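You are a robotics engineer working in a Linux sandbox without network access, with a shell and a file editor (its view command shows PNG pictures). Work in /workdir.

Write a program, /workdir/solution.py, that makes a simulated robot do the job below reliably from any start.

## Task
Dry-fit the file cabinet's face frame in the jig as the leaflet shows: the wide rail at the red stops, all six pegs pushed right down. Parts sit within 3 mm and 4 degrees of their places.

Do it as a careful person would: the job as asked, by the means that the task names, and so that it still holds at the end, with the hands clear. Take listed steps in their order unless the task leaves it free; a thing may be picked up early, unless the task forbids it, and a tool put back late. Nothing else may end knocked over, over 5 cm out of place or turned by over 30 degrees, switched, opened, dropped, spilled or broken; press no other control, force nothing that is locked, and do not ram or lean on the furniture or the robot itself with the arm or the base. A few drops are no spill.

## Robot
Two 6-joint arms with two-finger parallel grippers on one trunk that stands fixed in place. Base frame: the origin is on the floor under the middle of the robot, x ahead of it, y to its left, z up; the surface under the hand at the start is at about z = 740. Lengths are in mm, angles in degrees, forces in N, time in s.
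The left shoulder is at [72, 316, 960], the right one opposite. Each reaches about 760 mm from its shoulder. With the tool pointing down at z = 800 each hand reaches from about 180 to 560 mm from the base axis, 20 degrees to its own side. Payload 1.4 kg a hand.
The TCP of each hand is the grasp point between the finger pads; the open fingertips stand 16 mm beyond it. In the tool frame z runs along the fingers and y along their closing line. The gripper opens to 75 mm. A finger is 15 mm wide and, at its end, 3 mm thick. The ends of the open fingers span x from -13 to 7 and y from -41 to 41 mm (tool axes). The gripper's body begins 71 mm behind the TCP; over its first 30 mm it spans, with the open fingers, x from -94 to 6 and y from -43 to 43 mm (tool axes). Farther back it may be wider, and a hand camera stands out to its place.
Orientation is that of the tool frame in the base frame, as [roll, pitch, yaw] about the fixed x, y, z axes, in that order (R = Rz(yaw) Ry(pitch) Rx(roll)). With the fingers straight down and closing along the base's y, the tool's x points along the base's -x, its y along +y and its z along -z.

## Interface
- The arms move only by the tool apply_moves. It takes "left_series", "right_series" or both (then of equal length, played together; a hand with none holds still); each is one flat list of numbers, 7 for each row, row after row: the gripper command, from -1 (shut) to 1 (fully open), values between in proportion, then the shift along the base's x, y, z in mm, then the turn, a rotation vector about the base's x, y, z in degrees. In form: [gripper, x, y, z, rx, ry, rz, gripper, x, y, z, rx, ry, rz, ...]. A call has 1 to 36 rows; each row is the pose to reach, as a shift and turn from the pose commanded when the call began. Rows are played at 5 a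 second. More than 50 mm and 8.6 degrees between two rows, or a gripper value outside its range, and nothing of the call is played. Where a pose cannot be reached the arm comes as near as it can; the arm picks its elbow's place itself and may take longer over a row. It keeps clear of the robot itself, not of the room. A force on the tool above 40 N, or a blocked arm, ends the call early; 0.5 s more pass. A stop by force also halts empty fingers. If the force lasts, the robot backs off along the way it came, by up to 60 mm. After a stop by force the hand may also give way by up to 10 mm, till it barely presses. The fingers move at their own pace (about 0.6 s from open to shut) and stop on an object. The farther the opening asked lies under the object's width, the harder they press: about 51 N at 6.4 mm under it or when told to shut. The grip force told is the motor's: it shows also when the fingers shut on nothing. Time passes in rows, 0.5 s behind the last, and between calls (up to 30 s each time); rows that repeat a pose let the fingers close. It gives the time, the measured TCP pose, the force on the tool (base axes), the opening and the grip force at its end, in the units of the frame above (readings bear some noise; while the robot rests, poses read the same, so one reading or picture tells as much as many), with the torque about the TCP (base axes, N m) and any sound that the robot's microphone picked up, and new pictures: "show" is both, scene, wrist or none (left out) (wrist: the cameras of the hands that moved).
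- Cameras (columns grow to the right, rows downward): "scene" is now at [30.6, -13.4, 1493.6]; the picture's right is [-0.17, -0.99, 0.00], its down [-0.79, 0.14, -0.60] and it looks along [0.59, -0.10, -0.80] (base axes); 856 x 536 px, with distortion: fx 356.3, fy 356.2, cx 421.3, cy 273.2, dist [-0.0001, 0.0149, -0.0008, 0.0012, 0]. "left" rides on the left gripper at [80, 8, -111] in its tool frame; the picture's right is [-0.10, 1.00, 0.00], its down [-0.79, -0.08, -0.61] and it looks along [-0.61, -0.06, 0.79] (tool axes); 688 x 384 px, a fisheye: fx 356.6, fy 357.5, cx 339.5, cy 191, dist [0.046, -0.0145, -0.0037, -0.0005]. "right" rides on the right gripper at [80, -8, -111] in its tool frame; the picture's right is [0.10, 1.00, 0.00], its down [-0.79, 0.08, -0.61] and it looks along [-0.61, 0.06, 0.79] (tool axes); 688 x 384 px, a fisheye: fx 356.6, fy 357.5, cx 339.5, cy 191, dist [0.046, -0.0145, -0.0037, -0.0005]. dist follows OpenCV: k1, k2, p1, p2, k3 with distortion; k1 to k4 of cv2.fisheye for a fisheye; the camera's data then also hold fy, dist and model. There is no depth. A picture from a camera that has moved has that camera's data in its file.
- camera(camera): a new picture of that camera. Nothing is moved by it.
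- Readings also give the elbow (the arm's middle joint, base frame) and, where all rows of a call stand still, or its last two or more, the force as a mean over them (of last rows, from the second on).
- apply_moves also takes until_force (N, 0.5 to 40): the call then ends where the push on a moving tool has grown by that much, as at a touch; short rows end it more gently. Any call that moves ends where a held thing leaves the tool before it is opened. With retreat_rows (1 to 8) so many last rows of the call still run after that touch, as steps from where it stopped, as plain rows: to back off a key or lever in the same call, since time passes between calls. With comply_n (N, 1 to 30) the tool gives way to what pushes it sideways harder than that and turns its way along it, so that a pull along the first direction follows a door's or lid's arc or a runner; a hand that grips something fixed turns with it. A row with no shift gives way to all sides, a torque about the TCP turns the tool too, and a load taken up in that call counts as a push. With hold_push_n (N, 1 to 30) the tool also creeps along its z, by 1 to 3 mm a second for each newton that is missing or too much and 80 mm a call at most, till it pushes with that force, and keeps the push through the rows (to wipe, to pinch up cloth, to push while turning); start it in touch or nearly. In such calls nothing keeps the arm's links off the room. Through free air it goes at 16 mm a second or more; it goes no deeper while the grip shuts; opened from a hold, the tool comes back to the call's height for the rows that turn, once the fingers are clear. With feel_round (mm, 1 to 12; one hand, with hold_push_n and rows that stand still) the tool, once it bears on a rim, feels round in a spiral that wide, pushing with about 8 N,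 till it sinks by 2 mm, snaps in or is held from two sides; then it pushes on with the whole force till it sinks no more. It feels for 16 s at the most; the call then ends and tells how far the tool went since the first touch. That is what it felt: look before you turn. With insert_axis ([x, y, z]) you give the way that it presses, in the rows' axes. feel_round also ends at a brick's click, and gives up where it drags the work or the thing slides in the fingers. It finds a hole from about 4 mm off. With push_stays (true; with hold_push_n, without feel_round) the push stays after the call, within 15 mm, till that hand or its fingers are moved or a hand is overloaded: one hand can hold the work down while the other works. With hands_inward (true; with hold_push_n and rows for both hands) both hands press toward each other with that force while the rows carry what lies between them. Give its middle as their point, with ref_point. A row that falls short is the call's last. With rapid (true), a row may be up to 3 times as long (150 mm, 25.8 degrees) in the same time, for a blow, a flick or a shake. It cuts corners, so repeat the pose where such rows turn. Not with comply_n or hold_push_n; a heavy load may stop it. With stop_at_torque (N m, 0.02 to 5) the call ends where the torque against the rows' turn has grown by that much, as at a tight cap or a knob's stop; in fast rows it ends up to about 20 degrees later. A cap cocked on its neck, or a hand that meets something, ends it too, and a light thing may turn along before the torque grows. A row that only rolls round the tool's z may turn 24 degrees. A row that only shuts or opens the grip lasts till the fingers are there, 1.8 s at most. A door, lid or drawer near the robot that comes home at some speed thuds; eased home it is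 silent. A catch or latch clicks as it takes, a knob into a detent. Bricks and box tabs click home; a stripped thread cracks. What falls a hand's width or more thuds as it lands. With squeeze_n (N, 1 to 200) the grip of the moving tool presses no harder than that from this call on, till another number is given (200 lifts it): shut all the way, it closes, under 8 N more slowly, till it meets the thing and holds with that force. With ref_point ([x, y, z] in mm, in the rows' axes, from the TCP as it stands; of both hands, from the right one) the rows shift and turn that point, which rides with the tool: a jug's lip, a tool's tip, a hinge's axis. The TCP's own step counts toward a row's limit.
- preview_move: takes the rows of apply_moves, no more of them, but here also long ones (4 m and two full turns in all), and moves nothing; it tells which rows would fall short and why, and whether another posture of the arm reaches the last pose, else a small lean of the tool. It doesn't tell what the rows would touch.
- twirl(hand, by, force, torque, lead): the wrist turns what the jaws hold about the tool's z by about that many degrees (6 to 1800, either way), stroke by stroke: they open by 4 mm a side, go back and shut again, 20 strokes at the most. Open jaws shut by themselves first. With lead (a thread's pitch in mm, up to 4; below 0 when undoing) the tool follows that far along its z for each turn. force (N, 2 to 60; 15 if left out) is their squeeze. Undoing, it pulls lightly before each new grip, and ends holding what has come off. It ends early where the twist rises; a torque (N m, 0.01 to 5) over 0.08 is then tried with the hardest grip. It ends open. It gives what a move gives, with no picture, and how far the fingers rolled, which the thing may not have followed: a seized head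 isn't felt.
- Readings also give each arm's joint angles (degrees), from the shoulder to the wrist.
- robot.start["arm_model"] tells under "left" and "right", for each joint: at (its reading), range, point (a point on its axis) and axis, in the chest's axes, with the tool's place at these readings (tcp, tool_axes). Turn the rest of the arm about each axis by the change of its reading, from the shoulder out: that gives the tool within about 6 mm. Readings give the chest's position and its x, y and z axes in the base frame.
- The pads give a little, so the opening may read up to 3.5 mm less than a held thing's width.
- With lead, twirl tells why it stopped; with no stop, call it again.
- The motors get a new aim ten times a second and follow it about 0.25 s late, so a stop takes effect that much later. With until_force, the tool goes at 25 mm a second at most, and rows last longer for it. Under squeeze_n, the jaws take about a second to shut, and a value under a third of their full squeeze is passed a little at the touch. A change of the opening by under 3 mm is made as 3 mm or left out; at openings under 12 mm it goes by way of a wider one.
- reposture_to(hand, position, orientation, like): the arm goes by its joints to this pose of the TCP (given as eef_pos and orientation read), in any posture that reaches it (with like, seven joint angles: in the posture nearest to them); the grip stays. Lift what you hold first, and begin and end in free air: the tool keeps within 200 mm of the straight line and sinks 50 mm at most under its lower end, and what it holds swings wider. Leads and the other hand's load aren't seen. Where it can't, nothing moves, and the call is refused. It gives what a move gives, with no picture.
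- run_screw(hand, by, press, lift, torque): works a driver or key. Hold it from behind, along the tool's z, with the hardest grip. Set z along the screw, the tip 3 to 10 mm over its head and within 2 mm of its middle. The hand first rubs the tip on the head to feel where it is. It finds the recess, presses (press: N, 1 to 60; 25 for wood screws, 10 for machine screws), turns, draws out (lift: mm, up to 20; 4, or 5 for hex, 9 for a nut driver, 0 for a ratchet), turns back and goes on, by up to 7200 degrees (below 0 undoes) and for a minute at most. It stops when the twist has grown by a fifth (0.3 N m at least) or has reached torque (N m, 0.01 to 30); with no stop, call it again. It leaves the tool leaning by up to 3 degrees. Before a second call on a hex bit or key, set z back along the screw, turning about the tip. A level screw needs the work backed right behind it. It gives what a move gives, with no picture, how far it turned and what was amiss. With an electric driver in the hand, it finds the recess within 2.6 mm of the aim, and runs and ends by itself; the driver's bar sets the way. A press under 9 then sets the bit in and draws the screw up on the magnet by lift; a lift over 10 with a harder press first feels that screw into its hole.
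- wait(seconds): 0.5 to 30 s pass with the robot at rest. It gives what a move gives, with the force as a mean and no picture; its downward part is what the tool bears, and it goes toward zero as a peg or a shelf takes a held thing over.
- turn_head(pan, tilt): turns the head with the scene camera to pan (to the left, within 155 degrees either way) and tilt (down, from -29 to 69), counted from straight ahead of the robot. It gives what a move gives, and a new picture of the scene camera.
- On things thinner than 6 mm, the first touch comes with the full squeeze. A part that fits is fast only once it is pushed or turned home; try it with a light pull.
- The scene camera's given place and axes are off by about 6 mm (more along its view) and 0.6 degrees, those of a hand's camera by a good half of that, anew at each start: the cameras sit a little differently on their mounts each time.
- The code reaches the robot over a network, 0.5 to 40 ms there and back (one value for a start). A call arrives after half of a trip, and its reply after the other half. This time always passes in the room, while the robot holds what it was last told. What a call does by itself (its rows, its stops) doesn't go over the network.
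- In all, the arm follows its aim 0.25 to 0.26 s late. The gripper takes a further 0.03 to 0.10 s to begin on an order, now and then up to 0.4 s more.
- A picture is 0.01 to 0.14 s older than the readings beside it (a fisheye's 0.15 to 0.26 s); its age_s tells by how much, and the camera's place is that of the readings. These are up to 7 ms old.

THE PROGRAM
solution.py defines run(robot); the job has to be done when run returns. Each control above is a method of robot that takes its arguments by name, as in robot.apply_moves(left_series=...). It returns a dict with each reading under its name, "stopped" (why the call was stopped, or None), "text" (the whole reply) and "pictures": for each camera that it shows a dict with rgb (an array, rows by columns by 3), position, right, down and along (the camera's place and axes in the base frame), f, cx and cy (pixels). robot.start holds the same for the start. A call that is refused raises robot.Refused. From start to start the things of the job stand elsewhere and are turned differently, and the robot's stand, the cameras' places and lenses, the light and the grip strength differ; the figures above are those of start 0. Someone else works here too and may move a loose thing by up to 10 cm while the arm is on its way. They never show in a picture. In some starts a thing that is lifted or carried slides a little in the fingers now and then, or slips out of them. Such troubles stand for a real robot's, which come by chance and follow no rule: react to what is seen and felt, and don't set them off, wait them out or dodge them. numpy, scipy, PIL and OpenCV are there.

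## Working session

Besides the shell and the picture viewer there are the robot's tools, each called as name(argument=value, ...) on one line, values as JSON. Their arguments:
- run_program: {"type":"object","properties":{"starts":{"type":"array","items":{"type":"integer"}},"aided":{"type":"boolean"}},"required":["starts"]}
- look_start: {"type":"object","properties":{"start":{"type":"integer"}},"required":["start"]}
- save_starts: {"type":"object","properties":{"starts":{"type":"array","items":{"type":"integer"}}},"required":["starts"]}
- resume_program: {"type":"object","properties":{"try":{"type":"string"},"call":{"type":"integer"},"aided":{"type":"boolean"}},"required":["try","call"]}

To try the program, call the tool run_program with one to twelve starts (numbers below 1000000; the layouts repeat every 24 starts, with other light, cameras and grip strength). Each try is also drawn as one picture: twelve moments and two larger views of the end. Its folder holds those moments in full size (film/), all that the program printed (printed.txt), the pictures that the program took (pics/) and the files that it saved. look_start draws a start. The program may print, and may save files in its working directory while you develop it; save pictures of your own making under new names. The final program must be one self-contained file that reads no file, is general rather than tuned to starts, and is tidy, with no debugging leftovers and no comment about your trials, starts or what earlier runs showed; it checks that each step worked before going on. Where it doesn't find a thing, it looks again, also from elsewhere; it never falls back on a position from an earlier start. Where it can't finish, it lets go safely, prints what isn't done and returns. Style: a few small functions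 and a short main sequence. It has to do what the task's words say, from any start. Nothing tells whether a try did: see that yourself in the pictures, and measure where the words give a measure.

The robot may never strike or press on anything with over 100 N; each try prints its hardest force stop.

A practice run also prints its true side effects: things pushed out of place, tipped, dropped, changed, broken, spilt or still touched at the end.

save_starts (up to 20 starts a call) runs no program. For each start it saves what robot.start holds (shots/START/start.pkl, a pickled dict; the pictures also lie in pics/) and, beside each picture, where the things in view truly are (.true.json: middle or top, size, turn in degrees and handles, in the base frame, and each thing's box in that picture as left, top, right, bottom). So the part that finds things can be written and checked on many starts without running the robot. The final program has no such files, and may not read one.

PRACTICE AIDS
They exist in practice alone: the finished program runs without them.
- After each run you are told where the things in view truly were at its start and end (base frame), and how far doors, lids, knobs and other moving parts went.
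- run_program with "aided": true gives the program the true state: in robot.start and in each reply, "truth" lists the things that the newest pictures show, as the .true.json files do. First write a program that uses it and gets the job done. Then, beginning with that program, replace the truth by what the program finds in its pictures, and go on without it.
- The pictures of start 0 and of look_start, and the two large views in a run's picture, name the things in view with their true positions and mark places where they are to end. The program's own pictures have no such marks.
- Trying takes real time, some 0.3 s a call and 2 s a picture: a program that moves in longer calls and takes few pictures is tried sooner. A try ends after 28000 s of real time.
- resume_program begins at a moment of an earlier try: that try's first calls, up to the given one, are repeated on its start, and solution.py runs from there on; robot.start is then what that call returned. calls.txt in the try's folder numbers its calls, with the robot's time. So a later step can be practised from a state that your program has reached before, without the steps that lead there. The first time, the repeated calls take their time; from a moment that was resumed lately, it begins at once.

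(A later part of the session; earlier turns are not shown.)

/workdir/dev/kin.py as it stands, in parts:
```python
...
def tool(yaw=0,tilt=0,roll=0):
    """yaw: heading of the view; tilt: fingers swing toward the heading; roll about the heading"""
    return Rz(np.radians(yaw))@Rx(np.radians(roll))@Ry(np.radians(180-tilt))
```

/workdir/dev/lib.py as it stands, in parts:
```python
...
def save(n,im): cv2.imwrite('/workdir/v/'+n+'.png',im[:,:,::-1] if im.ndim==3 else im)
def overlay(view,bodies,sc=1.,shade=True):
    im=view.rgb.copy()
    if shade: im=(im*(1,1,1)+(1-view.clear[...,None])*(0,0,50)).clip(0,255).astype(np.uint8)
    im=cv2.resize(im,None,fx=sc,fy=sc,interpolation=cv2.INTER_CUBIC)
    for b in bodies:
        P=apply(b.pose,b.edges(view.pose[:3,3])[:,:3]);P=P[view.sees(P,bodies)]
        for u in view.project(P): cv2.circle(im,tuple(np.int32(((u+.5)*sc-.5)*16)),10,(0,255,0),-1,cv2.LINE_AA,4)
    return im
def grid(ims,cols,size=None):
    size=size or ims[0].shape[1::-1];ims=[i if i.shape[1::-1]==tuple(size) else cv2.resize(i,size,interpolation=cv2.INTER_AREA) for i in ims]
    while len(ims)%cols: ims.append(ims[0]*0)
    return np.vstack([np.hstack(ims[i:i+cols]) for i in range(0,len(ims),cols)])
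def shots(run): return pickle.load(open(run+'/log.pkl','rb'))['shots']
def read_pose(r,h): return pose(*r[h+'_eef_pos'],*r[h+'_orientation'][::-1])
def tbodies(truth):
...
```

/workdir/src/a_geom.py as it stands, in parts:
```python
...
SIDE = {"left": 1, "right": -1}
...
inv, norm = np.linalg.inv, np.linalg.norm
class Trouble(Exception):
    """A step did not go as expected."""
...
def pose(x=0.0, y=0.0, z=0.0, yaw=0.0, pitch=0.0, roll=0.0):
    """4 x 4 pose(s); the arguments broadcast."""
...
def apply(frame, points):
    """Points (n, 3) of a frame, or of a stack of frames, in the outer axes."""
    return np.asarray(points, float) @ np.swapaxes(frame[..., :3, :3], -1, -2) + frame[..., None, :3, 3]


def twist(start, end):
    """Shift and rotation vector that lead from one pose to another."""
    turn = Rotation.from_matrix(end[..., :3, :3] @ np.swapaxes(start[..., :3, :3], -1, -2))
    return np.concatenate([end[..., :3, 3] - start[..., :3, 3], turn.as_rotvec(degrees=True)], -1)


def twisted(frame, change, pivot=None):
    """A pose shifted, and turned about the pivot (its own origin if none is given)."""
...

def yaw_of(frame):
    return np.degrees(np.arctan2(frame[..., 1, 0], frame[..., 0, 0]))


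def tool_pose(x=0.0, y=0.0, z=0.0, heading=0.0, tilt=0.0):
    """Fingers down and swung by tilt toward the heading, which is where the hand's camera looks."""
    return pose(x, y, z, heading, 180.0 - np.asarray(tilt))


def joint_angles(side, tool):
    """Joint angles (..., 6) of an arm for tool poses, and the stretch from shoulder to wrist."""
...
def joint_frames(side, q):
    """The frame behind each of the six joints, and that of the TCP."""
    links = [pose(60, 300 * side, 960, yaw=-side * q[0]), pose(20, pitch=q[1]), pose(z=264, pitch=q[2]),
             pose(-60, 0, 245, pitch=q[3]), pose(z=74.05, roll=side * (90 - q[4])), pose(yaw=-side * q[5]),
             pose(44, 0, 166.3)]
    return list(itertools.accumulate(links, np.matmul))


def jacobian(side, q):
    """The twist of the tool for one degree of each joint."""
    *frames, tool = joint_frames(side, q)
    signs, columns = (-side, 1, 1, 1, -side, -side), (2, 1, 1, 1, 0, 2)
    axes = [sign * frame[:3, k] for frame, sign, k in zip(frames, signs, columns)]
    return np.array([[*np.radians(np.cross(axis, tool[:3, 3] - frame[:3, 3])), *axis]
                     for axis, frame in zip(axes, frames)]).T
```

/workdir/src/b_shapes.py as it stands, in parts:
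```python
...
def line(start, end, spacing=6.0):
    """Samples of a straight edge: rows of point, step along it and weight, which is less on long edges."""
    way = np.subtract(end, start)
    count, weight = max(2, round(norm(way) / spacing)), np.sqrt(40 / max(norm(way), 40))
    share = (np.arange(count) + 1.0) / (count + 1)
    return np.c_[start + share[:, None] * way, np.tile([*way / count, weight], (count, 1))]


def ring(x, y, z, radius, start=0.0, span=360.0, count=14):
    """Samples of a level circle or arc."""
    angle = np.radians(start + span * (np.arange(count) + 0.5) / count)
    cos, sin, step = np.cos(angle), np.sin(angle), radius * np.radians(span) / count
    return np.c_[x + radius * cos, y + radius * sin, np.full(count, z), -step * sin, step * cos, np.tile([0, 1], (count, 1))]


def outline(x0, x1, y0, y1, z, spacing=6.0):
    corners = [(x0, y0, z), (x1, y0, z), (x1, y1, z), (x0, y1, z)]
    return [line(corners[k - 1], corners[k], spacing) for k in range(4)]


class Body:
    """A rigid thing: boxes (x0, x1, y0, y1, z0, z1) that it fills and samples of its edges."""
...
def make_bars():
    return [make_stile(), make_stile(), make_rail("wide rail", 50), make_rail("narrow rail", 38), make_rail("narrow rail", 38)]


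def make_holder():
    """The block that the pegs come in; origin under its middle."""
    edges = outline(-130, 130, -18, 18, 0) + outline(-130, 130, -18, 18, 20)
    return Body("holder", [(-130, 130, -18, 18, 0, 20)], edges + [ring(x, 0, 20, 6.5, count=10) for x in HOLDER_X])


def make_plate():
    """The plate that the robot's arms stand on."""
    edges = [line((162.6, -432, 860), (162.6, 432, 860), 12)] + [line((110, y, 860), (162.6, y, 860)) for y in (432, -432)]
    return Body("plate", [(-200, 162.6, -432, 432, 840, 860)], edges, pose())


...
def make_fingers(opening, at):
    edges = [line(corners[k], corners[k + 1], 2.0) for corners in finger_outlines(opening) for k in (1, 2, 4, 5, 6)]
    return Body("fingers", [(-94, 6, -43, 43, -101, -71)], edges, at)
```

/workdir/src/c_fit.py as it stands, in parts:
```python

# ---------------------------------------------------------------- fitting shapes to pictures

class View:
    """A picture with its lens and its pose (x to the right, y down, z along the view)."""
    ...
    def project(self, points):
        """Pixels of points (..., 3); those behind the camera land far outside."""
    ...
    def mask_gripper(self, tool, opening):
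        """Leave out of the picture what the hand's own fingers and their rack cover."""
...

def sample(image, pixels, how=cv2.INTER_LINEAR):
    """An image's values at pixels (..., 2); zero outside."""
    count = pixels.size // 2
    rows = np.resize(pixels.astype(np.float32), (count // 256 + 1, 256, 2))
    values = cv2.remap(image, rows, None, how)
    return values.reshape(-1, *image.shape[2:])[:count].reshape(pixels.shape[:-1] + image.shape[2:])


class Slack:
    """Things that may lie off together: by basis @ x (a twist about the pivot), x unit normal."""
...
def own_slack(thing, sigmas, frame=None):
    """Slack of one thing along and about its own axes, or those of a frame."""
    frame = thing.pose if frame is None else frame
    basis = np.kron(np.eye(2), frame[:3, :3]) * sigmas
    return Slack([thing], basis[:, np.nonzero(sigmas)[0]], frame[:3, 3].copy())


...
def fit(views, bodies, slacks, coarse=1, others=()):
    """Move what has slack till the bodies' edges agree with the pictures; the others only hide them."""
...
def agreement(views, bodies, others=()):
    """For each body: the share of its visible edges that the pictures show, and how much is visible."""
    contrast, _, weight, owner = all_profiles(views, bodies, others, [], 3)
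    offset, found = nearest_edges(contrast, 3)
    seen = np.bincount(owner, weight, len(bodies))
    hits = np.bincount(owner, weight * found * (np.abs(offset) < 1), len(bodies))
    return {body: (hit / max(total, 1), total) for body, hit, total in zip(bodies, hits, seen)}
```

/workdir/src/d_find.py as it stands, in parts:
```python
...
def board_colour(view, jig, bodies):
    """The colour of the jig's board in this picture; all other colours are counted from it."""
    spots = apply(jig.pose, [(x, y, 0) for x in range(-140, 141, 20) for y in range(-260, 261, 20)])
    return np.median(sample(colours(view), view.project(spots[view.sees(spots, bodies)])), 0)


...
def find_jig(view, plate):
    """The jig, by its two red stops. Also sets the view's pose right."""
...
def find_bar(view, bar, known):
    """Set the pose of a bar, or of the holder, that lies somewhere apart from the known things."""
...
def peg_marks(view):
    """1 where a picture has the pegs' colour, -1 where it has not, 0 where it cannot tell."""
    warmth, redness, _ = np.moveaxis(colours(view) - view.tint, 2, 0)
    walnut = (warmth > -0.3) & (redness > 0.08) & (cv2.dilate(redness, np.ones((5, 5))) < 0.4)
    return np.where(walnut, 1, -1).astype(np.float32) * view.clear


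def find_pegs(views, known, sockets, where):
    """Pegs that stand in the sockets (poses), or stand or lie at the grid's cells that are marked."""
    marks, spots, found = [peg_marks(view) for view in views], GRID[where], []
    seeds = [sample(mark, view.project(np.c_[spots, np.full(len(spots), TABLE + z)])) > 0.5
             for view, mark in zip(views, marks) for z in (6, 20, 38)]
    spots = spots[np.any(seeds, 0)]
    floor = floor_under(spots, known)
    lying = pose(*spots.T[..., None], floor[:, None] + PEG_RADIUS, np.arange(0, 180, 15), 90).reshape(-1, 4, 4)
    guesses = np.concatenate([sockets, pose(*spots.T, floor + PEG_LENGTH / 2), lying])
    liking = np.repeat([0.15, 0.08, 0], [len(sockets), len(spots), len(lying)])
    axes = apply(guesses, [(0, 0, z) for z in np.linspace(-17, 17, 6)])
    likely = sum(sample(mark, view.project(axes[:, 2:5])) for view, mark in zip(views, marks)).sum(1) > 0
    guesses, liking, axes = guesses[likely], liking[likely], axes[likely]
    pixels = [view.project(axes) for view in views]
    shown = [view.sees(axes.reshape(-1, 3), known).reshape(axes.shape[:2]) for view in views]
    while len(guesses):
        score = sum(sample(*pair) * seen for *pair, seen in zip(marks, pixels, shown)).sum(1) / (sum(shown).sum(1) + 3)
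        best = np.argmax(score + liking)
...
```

View /workdir/v/a.png

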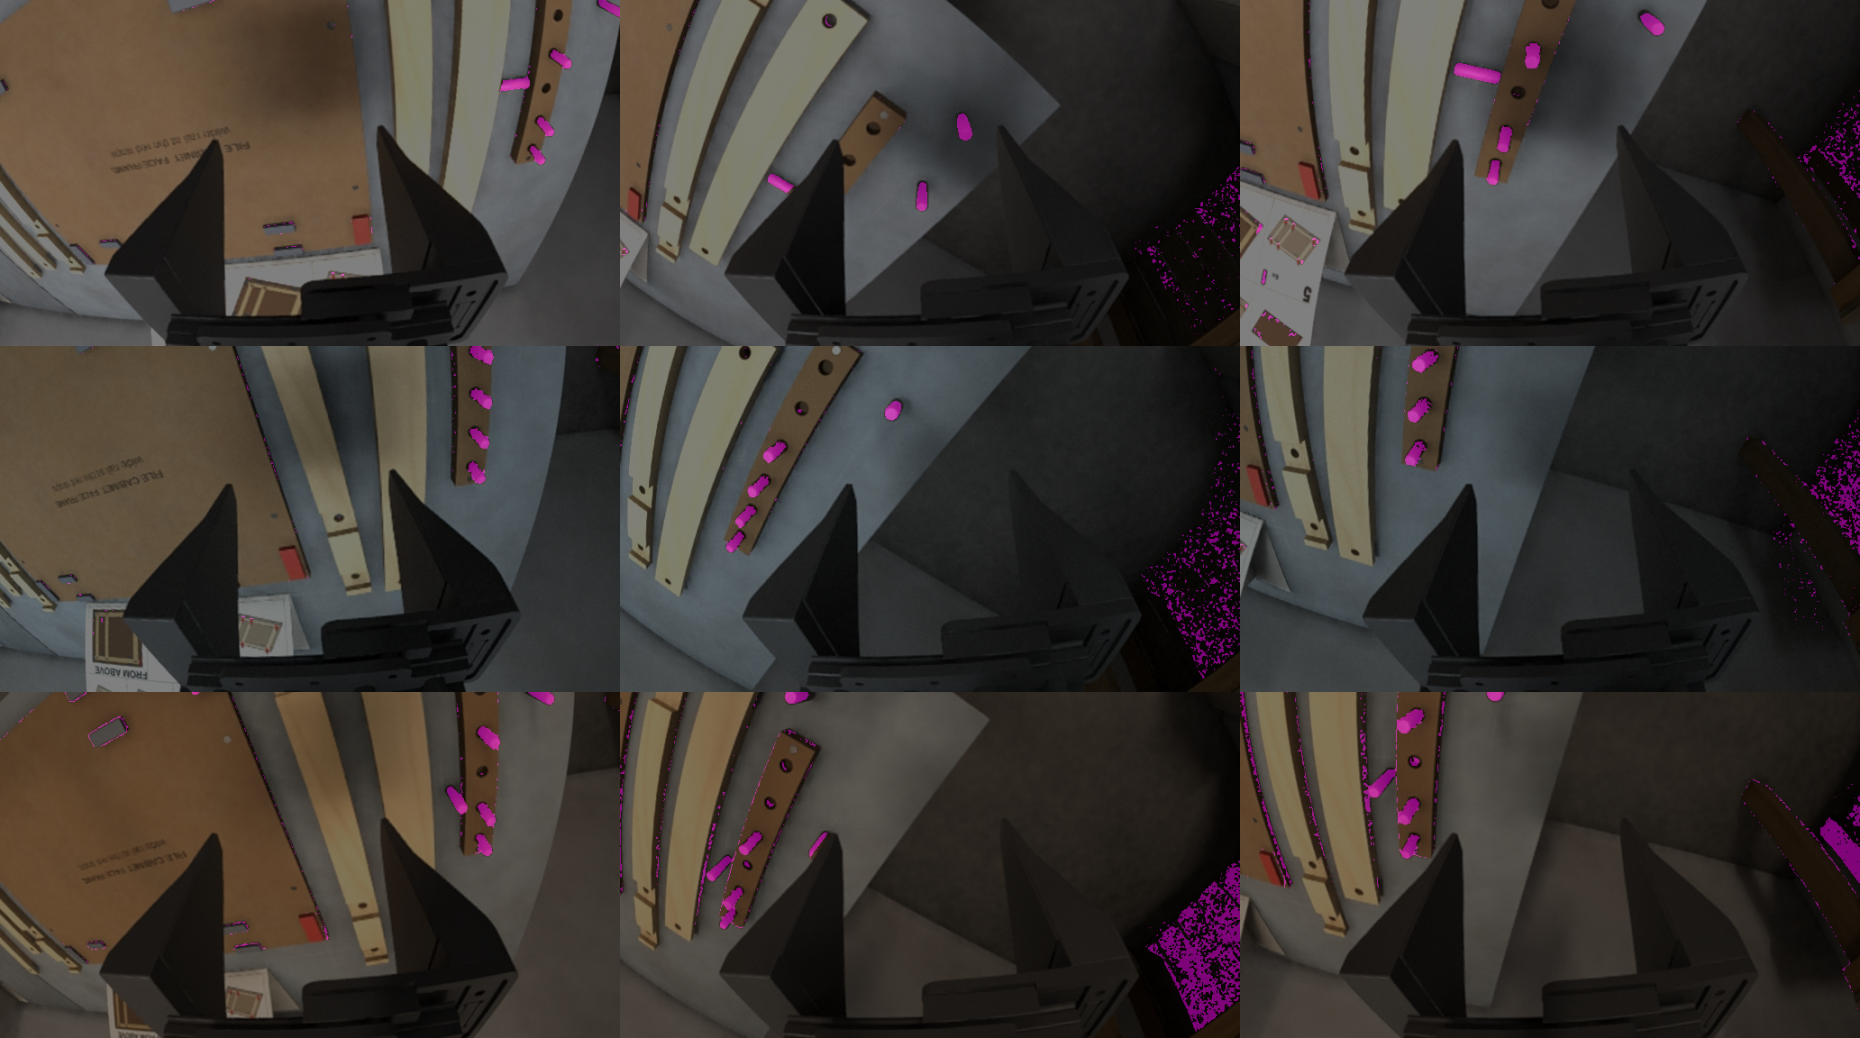

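```bash
cd /workdir; python3 - <<'E'
s=open('src/d_find.py').read()
s=s.replace('''    guesses = np.concatenate([sockets, pose(*spots.T, floor + PEG_LENGTH / 2), lying])
    liking = np.repeat([0.15, 0.08, 0], [len(sockets), len(spots), len(lying)])''','''    standing = pose(*spots.T, floor + PEG_LENGTH / 2)[floor < TABLE + BOARD + 1]
    guesses = np.concatenate([sockets, standing, lying])
    liking = np.repeat([0.2, 0.1, 0], [len(sockets), len(standing), len(lying)])''').replace("(redness > 0.08)","(cv2.blur(redness, (3, 3)) > 0.085)")
open('src/d_find.py','w').write(s)
E
cat > /tmp/s1.py <<'E'
import sys;sys.path.insert(0,'/workdir/dev')
from lib import *
for run in ('006','007','008'):
    try: L=pickle.load(open(f'runs/{run}_start0/log.pkl','rb'))['log']
    except Exception as e: print(e);continue
    print(run,len(L));prev=None
    for l in L[:70]:
        if 'cmd' not in l: continue
        h,p,R=l['cmd'];T=np.eye(4);T[:3,:3]=R;T[:3,3]=p
        qc=joint_angles(SIDE[h],T)[0];qr=joint_angles(SIDE[h],read_pose(l,h))[0]
        if prev is not None and run=='006': print(h[0],'dcmd',qc-prev[0],'err',qr-qc)
        prev=qc,qr
E
python3 /tmp/s1.py | sed 's/  */ /g' | head -50
```

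```text
006 50
l dcmd [ 66.79 3.45 29.14 -42.22 2.7 36.56] err [-0.44 -0.39 0.6 0.18 -0.46 -0.81]
l dcmd [-0. -0. -0. 0. 0. -0.] err [-0.44 -0.39 0.6 0.18 -0.46 -0.81]
l dcmd [0.3 0.3 0.3 0.3 0.3 0.3] err [-0.48 -0.43 0.31 -0.12 -0.55 -0.65]
l dcmd [0.3 0.3 0.3 0.3 0.3 0.3] err [-0.35 -0.34 0.07 -0.21 -0.34 -0.49]
l dcmd [0.3 0.3 0.3 0.3 0.3 0.3] err [-0.55 -0.35 -0.04 -0.08 -0.42 -0.36]
l dcmd [0.3 0.3 0.3 0.3 0.3 0.3] err [-0.43 -0.16 -0.16 -0.11 -0.35 -0.5 ]
l dcmd [0.2 0.2 0.2 0.2 0.2 0.2] err [-0.31 -0.18 -0.23 -0.07 -0.48 -0.56]
l dcmd [0.1 0.1 0.1 0.1 0.1 0.1] err [-0.3 -0.16 -0.22 -0.14 -0.42 -0.34]
l dcmd [0.1 0.1 0.1 0.1 0.1 0.1] err [-0.22 -0.12 -0.15 0.05 -0.27 -0.35]
l dcmd [0. 0. 0. 0. 0. 0.] err [-0.26 -0.14 -0.11 0. -0.37 -0.39]
l dcmd [-0.3 -0.3 -0.3 -0.3 -0.3 -0.3] err [-0.03 0.2 -0.03 0.17 -0.08 -0.07]
l dcmd [-0.3 -0.3 -0.3 -0.3 -0.3 -0.3] err [ 0.1 0.41 0.29 0.03 -0.06 0.05]
l dcmd [-0.3 -0.3 -0.3 -0.3 -0.3 -0.3] err [0.02 0.51 0.33 0.11 0.1 0.14]
l dcmd [-0.3 -0.3 -0.3 -0.3 -0.3 -0.3] err [ 0.14 0.56 -0.25 0.28 0.36 0.41]
l dcmd [-0.3 -0.3 -0.3 -0.3 -0.3 -0.3] err [ 0.32 0.53 -0.12 0.27 0.42 0.36]
l dcmd [-0.3 -0.3 -0.3 -0.3 -0.3 -0.3] err [ 0.07 0.22 0.21 -0.03 0.6 0.36]
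l dcmd [-0.3 -0.3 -0.3 -0.3 -0.3 -0.3] err [0.06 0.52 0.09 0.25 0.09 0.14]
l dcmd [-0.1 -0.1 -0.1 -0.1 -0.1 -0.1] err [0.02 0.48 0.21 0.16 0.17 0.18]
l dcmd [-0.1 -0.1 -0.1 -0.1 -0.1 -0.1] err [ 0.18 0.49 -0.27 0.18 0.17 0.3 ]
l dcmd [-1.8 -1.8 -1.8 -1.8 -1.8 -1.8] err [0.21 0.58 0.05 0.21 0.44 0.19]
l dcmd [2. 2. 2. 2. 2. 2.] err [-0.16 0.21 -1.01 0.21 -0.35 -0.44]
l dcmd [0.5 0.5 0.5 0.5 0.5 0.5] err [-0.17 -0.3 -0.27 -0.11 -0.18 -0.29]
l dcmd [3. 3. 3. 3. 3. 3.] err [-0.08 -0.28 -0.22 -0.1 -0.15 -0.39]
l dcmd [-3. -3. -3. -3. -3. -3.] err [ 0.29 0.45 -0.28 0.4 0.18 0.21]
l dcmd [ 3.86 33.4 -51.58 -7.19 -2.92 -15.84] err [ 0.09 -1.18 1.41 -0.12 0.74 0.48]
l dcmd [0. 0. 0. 0. 0. 0.] err [ 0.08 -1.16 1.34 -0.08 0.73 0.48]
l dcmd [0.3 0.3 0.3 0.3 0.3 0.3] err [-0.02 -0.18 -0.2 0.38 0.49 0.26]
l dcmd [0.3 0.3 0.3 0.3 0.3 0.3] err [ 0.03 -0.44 0.06 -0.11 0.31 0. ]
l dcmd [0.3 0.3 0.3 0.3 0.3 0.3] err [ 0.02 -0.43 0.44 -0.4 -0.04 -0.05]
l dcmd [0.3 0.3 0.3 0.3 0.3 0.3] err [-0.06 0.01 -0.71 0.51 -0.03 0.01]
l dcmd [0.2 0.2 0.2 0.2 0.2 0.2] err [-0.01 0.45 -1.19 0.86 -0.07 -0.22]
l dcmd [0.1 0.1 0.1 0.1 0.1 0.1] err [ 0.01 0.03 0.3 -0.12 -0.16 -0.3 ]
l dcmd [0.1 0.1 0.1 0.1 0.1 0.1] err [-0.1 0.08 0.01 0.02 -0.32 -0.14]
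l dcmd [0. 0. 0. 0. 0. 0.] err [-0.09 0.08 -0.02 0.05 -0.31 -0.14]
l dcmd [-0.3 -0.3 -0.3 -0.3 -0.3 -0.3] err [ 0.08 0.35 0.12 -0.07 -0.02 0.13]
l dcmd [-0.3 -0.3 -0.3 -0.3 -0.3 -0.3] err [ 0.19 0.56 -0.35 0.31 0.1 0.26]
l dcmd [-0.3 -0.3 -0.3 -0.3 -0.3 -0.3] err [-0.03 0.7 -0.12 0.22 -0.08 -0.06]
l dcmd [-0.3 -0.3 -0.3 -0.3 -0.3 -0.3] err [ 0.01 0.88 -0.27 0.39 -0.05 0.28]
l dcmd [-0.3 -0.3 -0.3 -0.3 -0.3 -0.3] err [ 0.08 1.06 -0.95 0.69 0.12 0.21]
l dcmd [-0.3 -0.3 -0.3 -0.3 -0.3 -0.3] err [ 0.08 1.03 -0.25 0.12 0.31 0.35]
l dcmd [-0.3 -0.3 -0.3 -0.3 -0.3 -0.3] err [ 0.18 1.21 -0.54 0.33 0.33 0.4 ]
l dcmd [-0.1 -0.1 -0.1 -0.1 -0.1 -0.1] err [ 0.02 0.82 -0.51 0.29 0.23 -0.02]
l dcmd [-0.1 -0.1 -0.1 -0.1 -0.1 -0.1] err [ 0.16 0.57 -0.38 0.21 0.45 0.11]
l dcmd [-1.8 -1.8 -1.8 -1.8 -1.8 -1.8] err [0.12 0.42 0.43 0.1 0.49 0.08]
l dcmd [2. 2. 2. 2. 2. 2.] err [-0.25 -0.47 0.33 -0.45 -0.36 -0.49]
l dcmd [0.5 0.5 0.5 0.5 0.5 0.5] err [-0.34 -0.52 -0.11 -0.07 -0.32 -0.44]
l dcmd [3. 3. 3. 3. 3. 3.] err [-0.02 0.14 -1.16 0.51 -0.07 -0.27]
l dcmd [-3. -3. -3. -3. -3. -3.] err [-0.04 0.68 -0.3 1.02 0.04 0.05]
l dcmd [ 0.78 -38.07 47.03 26.04 0.22 -9.29] err [-0.66 0.86 -0.52 -0.48 -0.33 -0.26]
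```

```bash
cd /workdir; python3 - <<'E'
s=open('src/a_geom.py').read()
s=s.replace('''def yaw_of(frame):''','''def raised(frame, height):
    return pose(z=height) @ frame


def in_steps(frames, shift, turn):
    """The poses after the first along straight lines through the frames, at most so far apart."""
    steps = []
    for start, end in itertools.pairwise(frames):
        way = twist(start, end)
        count = int(max(norm(way[:3]) / shift, norm(way[3:]) / turn)) + 1
        steps += [twisted(start, way * (k + 1) / count) for k in range(count)]
    return np.array(steps)


def yaw_of(frame):''')
open('src/a_geom.py','w').write(s)
s=open('src/b_shapes.py').read()
s+='''

def gripper_points(opening):
    """Points on the skin of a gripper, its camera and its wrist, in the tool's axes."""
    near = np.array([(6, 3, 16), (6, 8, -12), (6, 20, -40), (6, 30, -62), (6, 30, -80)])
    far = np.array([(-6, 3, 16), (-16, 5, 5), (-55, 20, -40), (-94, 30, -62), (-94, 30, -80)])
    edges = [line(a * [1, thick, 1], b * [1, thick, 1], 4 + 12 * (a[2] < -20))[:, :3] for thick in (0, 1)
             for side in (near, far) for a, b in itertools.pairwise(side)]
    finger = np.vstack(edges + [near, far, [(x, 0, 16) for x in (-6, 6)]]) + [0, opening / 2, 0]
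    rest = outline(-94, 6, -48, 48, -66, 25) + outline(-94, 6, -48, 48, -101, 25) + [line((6, 0, -110), (74, 0, -110), 20)]
    rest += [ring(-44, 0, z, 36, count=10) for z in (-130, -166, -205)]
    camera = list(itertools.product((74, 102), (-22, 0, 22), (-134, -106)))
    return np.vstack([finger, finger * [1, -1, 1], np.vstack(rest)[:, :3], camera])
'''
open('src/b_shapes.py','w').write(s)
E
cat > src/e_hand.py <<'E'


# ---------------------------------------------------------------- one arm

# How far the readings may be off: joints, the arm's stand, the tool's seat, and a rest that fades as the arm moves.
DOUBT = np.repeat([2.0, 2.0, 12.0, 1.0, 2.0, 0.6, 1.5, 0.25], 3)
FREE, CARRYING, CAREFUL = (32, 5), (18, 3.5), (5, 1.5)


class Hand:
    """An arm. Poses are true ones, as the cameras see them; `read` and `aim` are in the motors' terms."""

    def __init__(self, robot, name):
        self.robot, self.name, self.side = robot, name, SIDE[name]
        self.error, self.doubt = np.zeros(len(DOUBT)), np.diag(DOUBT ** 2)
        self.mount = self.tint = self.held = self.read = None
        self.note(robot.start)
        self.aim, self.gap = self.read, self.opening

    def effect(self, read):
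        """The twist that each of the errors gives to the tool."""
        stand = np.eye(6)
        stand[:3, 3:] = np.radians(np.cross(np.eye(3), read[:3, 3] - [60, 300 * self.side, 960])).T
        joints = jacobian(self.side, joint_angles(self.side, read)[0])
        return np.hstack([joints, stand, np.kron(np.eye(2), read[:3, :3]), np.eye(6)])

    def as_read(self, tool):
        read = tool
        for _ in range(2):
            read = twisted(tool, -self.effect(read) @ self.error)
        return read

    def note(self, reply):
        """Take in the readings of a reply."""
        read = pose(*reply[self.name + "_eef_pos"], *reply[self.name + "_orientation"][::-1])
        if self.read is not None:
            keep = np.ones(len(DOUBT))
            keep[-6:] = np.exp(-0.01 - norm(twist(self.read, read) * [1, 1, 1, 4, 4, 4]) / 300)
            self.error, self.doubt = self.error * keep, self.doubt * np.outer(keep, keep) + np.diag((1 - keep ** 2) * DOUBT ** 2)
        self.read, self.opening = read, reply[self.name + "_gripper_width"]
        self.force = np.array(reply[self.name + "_ft_force"])
        self.pose = twisted(read, self.effect(read) @ self.error)
        if self.held:
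            self.held.pose = self.pose @ self.hold

    def slack(self, view):
        """How far the hand, with its camera and its load, may be from where it is thought to be."""
        effect = self.effect(self.read)
        things = [self, view] + [self.held] * bool(self.held)
        return Slack(things, np.linalg.cholesky(effect @ self.doubt @ effect.T))

    def learn(self, slack):
        """A Kalman step on the errors, after a fit has moved the hand."""
        effect = self.effect(self.read)
        before, after = slack.basis @ slack.basis.T, slack.basis @ slack.spread @ slack.basis.T
        gain = self.doubt @ effect.T @ inv(before)
        self.error = self.error + gain @ (twist(self.read, self.pose) - effect @ self.error)
        self.doubt = self.doubt - gain @ (before - after) @ gain.T

    def picture(self):
        view = View(self.robot.camera(camera=self.name)["pictures"][self.name])
        if self.mount is None:
            fingers = make_fingers(self.opening, self.read)
            if fit([view], [fingers], [own_slack(fingers, [3, 3, 3, 0.3, 0.3, 0.3])], 2)[fingers][0] < 0.8:
                raise Trouble(f"the {self.name} fingers do not stand out in their picture")
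            self.mount = inv(fingers.pose) @ view.pose
        view.pose, view.tint = self.pose @ self.mount, self.tint
        view.mask_gripper(self.pose, self.opening)
        return view

    def play(self, aims, **options):
        """Send one row for each aim; raises Trouble if the robot stops on its own."""
        for first in range(0, len(aims), 34):
            part = np.array(aims[first:first + 34])
            rows = np.c_[np.full(len(part), np.clip(self.gap / 37.5 - 1, -1, 1)), twist(self.aim, part)]
            reply = self.robot.apply_moves(**{self.name + "_series": rows.ravel().tolist()}, **options)
            self.note(reply)
            self.aim = self.read if reply["stopped"] else part[-1]
            log(self.name[0], len(rows), "lag", twist(part[-1], self.read), "F", self.force, self.opening, reply["stopped"] or "")
            if reply["stopped"]:
                raise Trouble(f"the {self.name} arm stopped: {reply['stopped']}")

    def move(self, goals, pace=FREE):
        """Go through these poses along straight lines."""
        self.play(in_steps([self.aim] + [self.as_read(goal) for goal in goals], *pace))

    def shift(self, change, pace=CAREFUL):
        """Move the aim by a twist."""
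        self.play(in_steps([self.aim, twisted(self.aim, change)], *pace))

    def miss(self, goal):
        return twist(self.pose, goal)

    def reach(self, goal, within=1.0, tries=6):
        """Make up for the joints' friction till the tool is that near the goal."""
        for _ in range(tries):
            if norm(self.miss(goal) * [1, 1, 1, 1.5, 1.5, 1.5]) < within:
                break
            self.shift(self.miss(goal))

    def grip(self, gap):
        self.gap = gap
        self.play([self.aim] * 2)
E
cat > src/f_bench.py <<'E'


# ---------------------------------------------------------------- what is on the table

class Bench:
    """The robot's two hands, and the things before it as last seen."""

    def __init__(self, robot):
        self.robot, self.hands = robot, [Hand(robot, name) for name in SIDE]
        self.plate, self.holder, self.bars, self.pegs = make_plate(), make_holder(), make_bars(), []
        self.jig = self.leaflet = self.head = self.tint = None

    def things(self, *but):
        known = [self.plate, self.jig, self.holder, *self.bars, *self.pegs]
        return [thing for thing in known if thing and thing.pose is not None and thing not in but]

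    def picture(self):
        """A picture of the scene camera, without what the arms cover."""
        view = View(self.robot.camera(camera="scene")["pictures"]["scene"])
        if self.jig is None:
            self.jig = find_jig(view, self.plate)
            if self.jig is None:
                raise Trouble("the jig is not in sight")
            self.head, self.tint = view.pose, board_colour(view, self.jig, [self.plate])
            self.leaflet = Body("leaflet", [(0, 200, -280, 280, -20, 290)], [np.zeros((0, 7))],
                                self.jig.pose @ pose(238, pitch=18))
        view.pose, view.tint = self.head, self.tint
        for hand in self.hands:
            view.mask_arm(hand)
        return view

    def find_bars(self, view):
        """Check each bar and the holder, and search for those that are not where they were."""
        pieces = self.bars + [self.holder]
        for piece in pieces:
            if piece.pose is not None and agreement([view], [piece], self.things(piece))[piece][0] < 0.6:
                piece.pose = None
        for piece in pieces:
            if piece.pose is None:
                find_bar(view, piece, self.things())

    def look(self, hand, target=None, sigmas=None, scene=False):
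        """Set right, by a hand's camera, where that hand and the things in sight are."""
        views = [hand.picture()] + ([self.picture()] if scene else [])
        slack, things = hand.slack(views[0]), self.things()
        width = np.sqrt(np.trace((slack.basis @ slack.basis.T)[3:, 3:]))
        anchors = [thing for thing in things if thing not in (hand.held, self.plate)]
        fit(views[:1], anchors, [slack], 3 if width > 2 else 1, [hand.held] * bool(hand.held))
        slacks = [slack]
        if target:
            slacks.append(own_slack(target, sigmas))
            fit(views, [target], slacks[1:], 2, self.things(target))
        slacks += [own_slack(thing, [1, 1, 0, 0, 0, 0.2], pose(*thing.pose[:3, 3])) for thing in anchors
                   if thing not in (target, self.jig)]
        shares = fit(views, self.things(self.plate), slacks, 0, [self.plate])
        hand.learn(slack)
        if hand.held:
            hand.hold = inv(hand.pose) @ hand.held.pose
        if hand.tint is None:
            hand.tint = views[0].tint = board_colour(views[0], self.jig, self.things(self.jig))
        log("look", hand.name, twist(hand.read, hand.pose), {t.name: np.round(s, 2).tolist() for t, s in shares.items() if s[1] > 3})
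        show(views, things)
        return shares
E
python3 - <<'E'
s=open('/workdir/src/c_fit.py').read()
s=s.replace('''def sample(image''','''    def mask_arm(self, hand):
        """Leave out of the scene camera's picture what an arm covers."""
        joints = np.array(joint_frames(hand.side, joint_angles(hand.side, hand.read)[0]))[:6, :3, 3]
        arm = np.vstack([line(a, b, 15)[:, :3] for a, b in itertools.pairwise(joints[1:])])
        for points, radius in ((arm, 55), (apply(hand.pose, gripper_points(hand.opening)), 5)):
            for point, pixel in zip(points, self.project(points)):
                reach = radius * self.focal[0] / norm(point - self.pose[:3, 3])
                cv2.circle(self.clear, np.int32(pixel).tolist(), round(reach), 0, -1)
        skin = gripper_points(hand.opening)
        for part in (skin[:, 0] < 7) & (skin[:, 2] < -60), (skin[:, 0] > 0) & (skin[:, 2] < -100), \\
                (skin[:, 2] > -63) & (skin[:, 1] > 0), (skin[:, 2] > -63) & (skin[:, 1] < 0):
            cv2.fillConvexPoly(self.clear, cv2.convexHull(np.int32(self.project(apply(hand.pose, skin[part])))), 0)


def sample(image''').replace('''0, 5)


    def mask_arm''','''0, 5)

    def mask_arm''')
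open('/workdir/src/c_fit.py','w').write(s)
E
cat >> dev/lib.py <<'E'
_LOG={'n':0,'f':None}
def log(*a):
    if _LOG['f'] is None: _LOG['f']=open('log.txt','w') if '/runs/' in os.getcwd() else sys.stdout
    import re
    print(re.sub(r'\[ +','[',re.sub(' +',' ',' '.join(str(np.round(x,2) if isinstance(x,(float,np.floating)) else x) for x in a))),file=_LOG['f'],flush=True)
def show(views,things):
    _LOG['n']+=1;log('   pic',_LOG['n'])
    if '/runs/' in os.getcwd():
        for k,v in enumerate(views): cv2.imwrite(f"o{_LOG['n']:03d}_{k}.jpg",overlay(v,things,1.5)[:,:,::-1])
class Spy:
    """counts calls, keeps truth"""
    def __init__(s,r): s.r=r;s.start=r.start;s.Refused=r.Refused;s.n=0;s.truth=r.start.get('truth');s.text=''
    def __getattr__(s,k):
        def f(**kw):
            s.n+=1;o=getattr(s.r,k)(**kw);s.text=o.get('text','')
            if o.get('truth'): s.truth=o['truth']
            return o
        return f
E
cat > solution.py <<'E'
import sys; sys.path.insert(0,'/workdir/dev')
from lib import *
def jgo(h,goal):
    q0=joint_angles(h.side,h.aim)[0];q1=joint_angles(h.side,h.as_read(goal))[0];n=int(np.abs(q1-q0).max()/3.5+2)
    h.play([joint_frames(h.side,q0+(q1-q0)*k/n)[-1] for k in range(1,n+1)])
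def run(robot):
    robot=Spy(robot);B=Bench(robot);L,R=B.hands
    for h in B.hands: jgo(h,tool_pose(130,540*h.side,1000,70*h.side))
    robot.turn_head(pan=0,tilt=60);v=B.picture();B.find_bars(v);show([v],B.things())
    jgo(L,tool_pose(340,250,930,-10));B.look(L)
    jgo(L,tool_pose(400,330,900,-100,0));B.look(L)
    jgo(L,tool_pose(330,430,830,-135,20));B.look(L)
    jgo(L,tool_pose(380,300,900,-40,0))
    L.grip(0)
    for x,y,hd,t in ((400,40,-30,0),(600,-40,-30,35)):
        g=tool_pose(x,y,790,hd,t);jgo(L,raised(g,40));L.move([g],CAREFUL);B.look(L);L.reach(g);B.look(L)
        for k in range(9):
            L.shift(np.array([0,0,-5.,0,0,0]));log('z',L.pose[:3,3],'aim',L.aim[:3,3]-L.read[:3,3])
            if k in(5,8): B.look(L);log('z',L.pose[:3,3])
        for k in range(6):
            L.shift(np.array([3,0,0.,0,0,0]));log('x',L.pose[:3,3])
        B.look(L);log(L.pose[:3,3])
        L.move([g],CAREFUL)
        for opt,dz in ((dict(until_force=6),-40),(dict(hold_push_n=10),0)):
            try: L.play(in_steps([L.aim,raised(L.aim,dz)],3,3) if dz else [L.aim]*10,**opt)
            except Trouble as e: log(e)
            log(robot.text[:600]);log(L.pose[:3,3])
            L.play([L.aim]);log(L.pose[:3,3])
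            L.shift(np.array([0,0,20.,0,0,0]));log(L.pose[:3,3]);L.aim=L.read
        L.move([raised(g,60)])
E
```

```text
(no output)
```

run_program(starts=[0], aided=true)

```text
start 0: the program ran to its end; ended at 141 s after 88 calls; force stops 0; side effects: none; picture: runs/010_start0/film.png
truly, at the start (base frame, mm): maple stile middle [537.0, 233.0, 750.0], turned -177.0 degrees; maple stile middle [533.0, -415.0, 750.0], turned -2.0 degrees; wide maple rail middle [478.0, 313.0, 749.0], turned -91.0 degrees; narrow maple rail middle [465.0, -501.0, 749.0], turned -90.0 degrees; narrow maple rail middle [482.0, -604.0, 749.0], turned -78.0 degrees; walnut peg middle [365.0, 429.0, 760.0], turned 2.0 degrees; walnut peg middle [387.0, 405.0, 766.0], turned -90.0 degrees; walnut peg middle [429.0, 405.0, 766.0], turned -90.0 degrees; walnut peg middle [500.0, 370.0, 760.0], turned 24.0 degrees; walnut peg middle [513.0, 405.0, 766.0], turned -90.0 degrees; walnut peg middle [555.0, 405.0, 766.0], turned -90.0 degrees
truly, at the end (base frame, mm): maple stile middle [537.0, 233.0, 750.0], turned -177.0 degrees; maple stile middle [533.0, -415.0, 750.0], turned -2.0 degrees; narrow maple rail middle [465.0, -501.0, 749.0], turned -90.0 degrees; narrow maple rail middle [482.0, -604.0, 749.0], turned -78.0 degrees; walnut peg middle [365.0, 429.0, 760.0], turned 2.0 degrees; walnut peg middle [387.0, 405.0, 766.0], turned -90.0 degrees; walnut peg middle [429.0, 405.0, 766.0], turned -90.0 degrees; walnut peg middle [513.0, 405.0, 766.0], turned -90.0 degrees; walnut peg middle [555.0, 405.0, 766.0], turned -90.0 degrees; face frame leaflet middle [840.0, -144.0, 873.0], turned -96.0 degrees
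```

```bash
cd /workdir; cut -c1-330 runs/010_start0/log.txt | grep -v '^ pic' | awk 'NR>2' | head -150; python3 - <<'E'
import sys;sys.path.insert(0,'dev')
from lib import *
save('a',grid([cv2.imread(f'runs/010_start0/o{k:03d}_0.jpg')[:,:,::-1] for k in (1,3,4,8,11,13)],2,(800,448)))
E
```

```text
l 25 lag [-1. 2.6 1.1 -0.16 0.23 -0.1 ] F [-1.4 -0.2 1.1] 75.0 
look left [1.97 9.85 1.02 1.8 -4.58 -0.33] {'jig': [0.95, 203.4], 'holder': [0.77, 89.0], 'stile': [0.87, 152.19], 'wide rail': [0.77, 45.16], 'narrow rail': [0.94, 16.4]}
l 29 lag [-0.32 0.12 0.67 0.2 -0.15 0.08] F [4.6 -1.6 1.2] 75.0 
look left [2.14 8.07 3.76 2.34 -4.27 -0.9 ] {'jig': [0.93, 185.35], 'stile': [0.98, 166.18], 'wide rail': [0.95, 85.67]}
l 20 lag [49.87 -53.96 38.7 17.85 -2.32 20.7 ] F [-7.4 -1.8 -1.2] 75.0 
look left [2.16 10.87 3.39 2.8 -4.36 -0.98] {'jig': [0.87, 150.96], 'holder': [0.83, 34.37], 'stile': [0.99, 128.75], 'wide rail': [0.97, 72.12]}
l 34 lag [39.83 0.98 15.8 7.21 11.04 -8.59] F [-9.3 1.4 -2.4] 75.0 
l 4 lag [36.66 19.82 9.57 5.05 12.83 -15.87] F [-2. 0.1 -0.8] 75.0 
l 2 lag [37.06 19.42 9.17 4.99 13.04 -15.83] F [-1.1 0.7 0.1] 0.0 
l 13 lag [23.15 264.88 75.08 1.2 13.4 -25.19] F [9.9 -0.1 0. ] 0.0 
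l 8 lag [21.99 264.57 77.54 1.11 13.33 -25.1 ] F [1.5 -0.6 0.1] 0.0 
look left [2.96 9. -2.5 1.88 -4.52 -1.13] {'jig': [0.94, 110.11], 'holder': [0.87, 66.19], 'stile': [1.0, 91.2], 'wide rail': [0.77, 88.52]}
l 34 lag [22.06 265.34 77.43 1.43 12.44 -25.93] F [-1.6 0.8 1. ] 0.0 
l 23 lag [21.55 263.97 75.44 1.48 11.87 -26.18] F [-2.7 2. 0.6] 0.0 
l 3 lag [24.86 260.88 75.85 0.05 12.96 -25.14] F [7.9 -5. -1.2] 0.0 
l 1 lag [23.48 262.45 74.61 0.23 13.74 -24.56] F [-9.9 7.4 0.5] 0.0 
l 1 lag [23.38 261.93 75.33 0.7 13.7 -24.55] F [-5.3 4.3 0. ] 0.0 
l 1 lag [23.38 262.77 73.43 0.91 13.53 -24.73] F [1. -1. -0.1] 0.0 
l 1 lag [23.1 263.53 71.98 1.1 13.64 -24.87] F [0.3 0.2 -1.5] 0.0 
look left [-0.23 2.67 -4.95 0.03 -4.71 -0.73] {'jig': [0.94, 79.17], 'stile': [0.99, 79.02], 'narrow rail': [0.91, 10.93]}
l 2 lag [23.2 262.63 76.68 0.96 13.47 -24.99] F [0.9 -1. -0.1] 0.0 
z [395.78 40.04 787.4 ] aim [-23.2 -262.63 -76.68]
l 2 lag [23.3 263.03 77.68 1.07 13.54 -24.88] F [-3.4 2.7 0.8] 0.0 
z [395.98 40.49 783.37] aim [-23.3 -263.03 -77.68]
l 2 lag [23.3 262.63 77.98 0.92 13.38 -24.89] F [0.9 0.2 1.2] 0.0 
z [396.11 40.12 778.71] aim [-23.3 -262.63 -77.98]
l 2 lag [23.2 262.93 77.38 1.04 13.44 -24.88] F [-3.4 1.6 0.4] 0.0 
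z [396.14 40.48 773.08] aim [-23.2 -262.93 -77.38]
l 2 lag [22.7 263.13 76.58 1.13 13.73 -24.87] F [-3.1 2. 1.1] 0.0 
z [395.75 40.76 767.17] aim [-22.7 -263.13 -76.58]
l 2 lag [23.6 262.73 81.28 0.95 13.47 -24.89] F [6.2 -5. 2. ] 0.0 
z [396.68 40.35 766.96] aim [-23.6 -262.73 -81.28]
look left [-0.53 3.39 -5.02 0.16 -4.66 -0.73] {'jig': [0.92, 72.98], 'stile': [0.89, 39.97], 'narrow rail': [0.97, 9.44]}
z [395.87 40.89 766.88]
l 2 lag [23.4 262.73 85.88 1.04 13.44 -24.88] F [2. -1.1 4.9] 0.0 
z [395.68 40.88 766.49] aim [-23.4 -262.73 -85.88]
l 2 lag [23.3 262.63 90.78 1.04 13.44 -24.88] F [1.7 -1.1 6.3] 0.0 
z [395.59 40.77 766.38] aim [-23.3 -262.63 -90.78]
l 2 lag [23.2 262.63 95.68 1.04 13.44 -24.88] F [-2. 0.7 6.9] 0.0 
z [395.5 40.77 766.28] aim [-23.2 -262.63 -95.68]
look left [-0.63 3.41 -4.43 0.09 -4.64 -0.74] {'jig': [0.87, 74.67], 'stile': [0.89, 39.94], 'narrow rail': [0.94, 9.48]}
z [395.37 40.81 766.87]
l 1 lag [21.1 263.53 95.78 1.12 13.73 -24.77] F [-4.9 3.1 7.2] 0.0 
x [396.28 41.77 766.91]
l 1 lag [18.5 263.53 95.88 1.27 14.21 -24.75] F [-3.9 2.4 8.1] 0.0 
x [396.65 41.8 766.86]
l 1 lag [16. 263.43 95.98 1.58 14.86 -24.81] F [-9.1 4.3 7.2] 0.0 
x [397.09 41.74 766.77]
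l 1 lag [13.5 263.33 96.38 1.57 15.18 -24.8 ] F [-2.4 -1. 7.7] 0.0 
x [397.57 41.67 767.08]
l 1 lag [10.8 263.43 96.48 1.57 15.81 -24.88] F [-6.3 2.8 6.3] 0.0 
x [397.83 41.83 766.99]
l 1 lag [8.2 263.33 96.78 1.55 16.45 -24.85] F [-6.2 2. 7. ] 0.0 
x [398.17 41.79 767.11]
look left [-1.92 2.89 -5.36 0.04 -4.54 -1.02] {'jig': [0.8, 78.85], 'stile': [0.93, 29.38], 'narrow rail': [0.94, 8.04]}
[397.08 40.99 767.04]
l 34 lag [22. 260.55 70.07 0.93 13.59 -24.93] F [-7.6 3.1 -0.5] 0.0 
l 24 lag [21. 261.19 70.94 0.74 13.85 -24.91] F [-5. 0.1 -0.9] 0.0 
l 14 lag [22.5 262.19 104.24 0.52 13.35 -24.78] F [8.2 -2. 0.4] 0.0 stopped in row 6 (left hand): the force on the tool changed by as much as was asked; the commanded pose now lies on the row's line, as far along as the tool got
the left arm stopped: stopped in row 6 (left hand): the force on the tool changed by as much as was asked; the commanded pose now lies on the row's line, as far along as the tool got
time_s: 85.9
left_eef_pos: [424.4, 299.8, 858.6]
left_orientation: [-169.1, -14.1, 124.6]
left_ft_force: [8.2, -2.0, 0.4]
left_moment: [0.09, 0.07, 0.06]
left_gripper_width: 0.0
left_grip_force: 38.1
left_joint angles: [6.5, 48.3, 0.0, 69.0, 80.3, 93.2, -47.0]
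left_elbow: [275.9, 275.1, 1136.1]
right_eef_pos: [130.5, -540.9, 1000.0]
right_orientation: [-179.8, 0.0, 110.2]
right_ft_force: [1.3, -0.4, 0.6]
right_moment: [0.0, 0.0, 0.0]
right_gripper_width: 75.0
right_grip_force: 0.0
right_joint angles: [-73.0, 5.1, 0.0, 94.8, 80.2, 90.2, -3.2]
right_elbow: [73.0, -341.1, 1223.0]
left joints allo
[425.8 308.67 856.56]
l 1 lag [-1. 0.4 -0.5 0.11 0.19 -0.08] F [2.2 -0.3 -0.2] 0.0 
[424.81 309.08 856. ]
l 5 lag [-1.2 1.4 -3.4 0.16 0.47 -0.13] F [-0.2 -0.2 -1.1] 0.0 
[424.31 309.91 873.09]
l 10 lag [-12.7 2.9 -36.1 -0.08 -0.06 0.1 ] F [-3.4 -1.2 0.4] 0.0 
time_s: 90.8
left_eef_pos: [410.5, 304.1, 839.1]
left_orientation: [-168.8, -14.4, 124.5]
left_ft_force: [-3.4, -1.2, 0.4]
left_mean force: [7.64, -1.24, 0.69]
left_moment: [0.04, -0.08, 0.07]
left_gripper_width: 0.0
left_grip_force: 37.4
left_joint angles: [6.2, 46.6, 0.0, 76.8, 74.5, 93.3, -47.4]
left_elbow: [271.2, 277.0, 1140.9]
right_eef_pos: [130.6, -540.8, 1000.0]
right_orientation: [-179.8, 0.0, 110.2]
right_ft_force: [-0.1, 0.5, -0.1]
right_mean force: [0.0, 0.03, 0.05]
right_moment: [-0.02, 0.04, 0.03]
right_gripper_width: 75.0
right_grip_force: 0.1
right_joint angles: [-73.0, 5.1, 0
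[412.48 313.47 836.82]
l 1 lag [-12.7 2.6 -36.1 -0.08 -0.06 0.1 ] F [1. -0.4 1. ] 0.0 
[412.48 313.15 836.81]
l 5 lag [-12. 3.7 -40.4 -0.14 0.02 0.12] F [2.5 -0.5 -1.6] 0.0 
[412.93 314.1 852.57]
l 9 lag [1.06 -1.07 6.67 -0. -0.61 -0.14] F [-6.9 4.9 -1.2] 0.0 
l 13 lag [2.17 -2.46 7.3 -0.42 -0.96 0.16] F [-3.3 1.1 0.6] 0.0 
l 9 lag [-15.39 9.65 48.17 -1.05 -2.1 0.27] F [-2.7 1.3 1.2] 0.0 
look left [-4.38 3.87 4.49 0.4 -4.4 0.34] {'jig': [0.08, 154.24], 'stile': [0.18, 83.84], 'narrow rail': [0.44, 24.52]}
l 10 lag [-44.58 28.12 62.96 0.6 -0.33 0.55] F [-1.5 0.5 -1.7] 0.0 
l 8 lag [-67.83 44.13 86.11 1.39 0.08 1. ] F [-0.2 -0.2 -0.7] 0.0 
l 8 lag [-85.59 56.03 117.32 1.13 -1.23 1.37] F [-1.9 1.3 2.5] 0.0 
l 8 lag [-104.48 68.44 141.8 1.12 -2.11 1.65] F [-0.9 0.2 0.5] 0.0 
l 7 lag [-121.86 80.79 165.1 1.01 -3.16 1.95] F [-1.7 0.6 0.9] 0.0 
l 7 lag [-139.53 93.23 185.06 1.02 -4.18 2.3 ] F [-1.5 1. 0.2] 0.0 
look left [-0.99 2.73 7.62 0.55 -4.08 0.67] {'jig': [0.64, 160.62], 'stile': [0.9, 80.47], 'narrow rail': [0.93, 23.95]}
l 2 lag [-139.53 92.73 185.86 1.07 -4.09 2.29] F [-0.1 1.3 1.1] 0.0 
z [585.31 -29.41 808.86] aim [139.53 -92.73 -185.86]
l 2 lag [-143.13 96.03 177.96 1.94 -2.74 2.2 ] F [0.3 -0.1 0.4] 0.0 
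z [581.88 -25.91 795.47] aim [143.13 -96.03 -177.96]
l 2 lag [-144.73 97.23 178.16 2.19 -2.31 2.19] F [4.2 -1.9 -3.9] 0.0 
z [580.48 -24.72 790.52] aim [144.73 -97.23 -178.16]
l 2 lag [-152.23 99.43 164.96 3.28 -0.75 2.03] F [10.4 -6.4 -4.2] 0.0 
z [573.43 -22.47 771.71] aim [152.23 -99.43 -164.96]
l 2 lag [-137.63 91.43 192.06 0.55 -4.83 2.27] F [3.6 -1.3 0.3] 0.0 
z [587.3 -30.63 795.07] aim [137.63 -91.43 -192.06]
l 2 lag [-142.53 94.13 184.86 1.42 -3.48 2.18] F [7.9 -4. -1.6] 0.0 
z [582.67 -27.82 782.38] aim [142.53 -94.13 -184.86]
look left [1. 4.55 7.03 0.58 -4.12 0.46] {'jig': [0.45, 155.6], 'stile': [0.69, 74.03], 'narrow rail': [0.8, 23.67]}
z [584.3 -26.25 782.33]
l 2 lag [-142.63 94.23 183.66 1.52 -3.31 2.17] F [-2.5 1.3 0.9] 0.0 
z [584.23 -26.09 776.05] aim [142.63 -94.23 -183.66]
l 2 lag [-142.03 95.23 183.96 1.42 -3.48 2.28] F [-0.6 -0.3 1.1] 0.0 
z [584.93 -25.06 771.4 ] aim [142.03 -95.23 -183.96]
l 2 lag [-138.63 92.63 191.46 0.97 -4.26 2.3 ] F [9.4 -6. 0. ] 0.0 
z [588.09 -27.67 774.12] aim [138.63 -92.63 -191.46]
look left [1.69 4.86 8.82 0.78 -4.22 0.5 ] {'jig': [0.4, 155.1], 'stile': [0.46, 73.56], 'narrow rail': [0.67, 22.38]}
z [588.89 -27.44 775.72]
l 1 lag [-146.13 97.13 174.86 2.29 -2.14 2.18] F [-2.5 2.5 0.7] 0.0 
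x [584.39 -22.64 758.31]
l 1 lag [-139.63 92.33 188.26 0.87 -4.44 2.3 ] F [1.8 -0.6 0.4] 0.0 
x [593.19 -27.52 772.35]
l 1 lag [-142.63 92.23 188.36 0.87 -4.44 2.3 ] F [1.3 -1. 0.7] 0.0 
x [593.14 -27.61 772.43]
l 1 lag [-144.53 92.53 191.86 0.58 -4.62 2.21] F [-5. 1.4 3.7] 0.0 
x [594.22 -27.38 775.98]
l 1 lag [-143.13 89.13 200.16 -0.16 -5.92 2.34] F [-0.2 0.5 1.3] 0.0 
x [598.22 -30.87 784.61]
```

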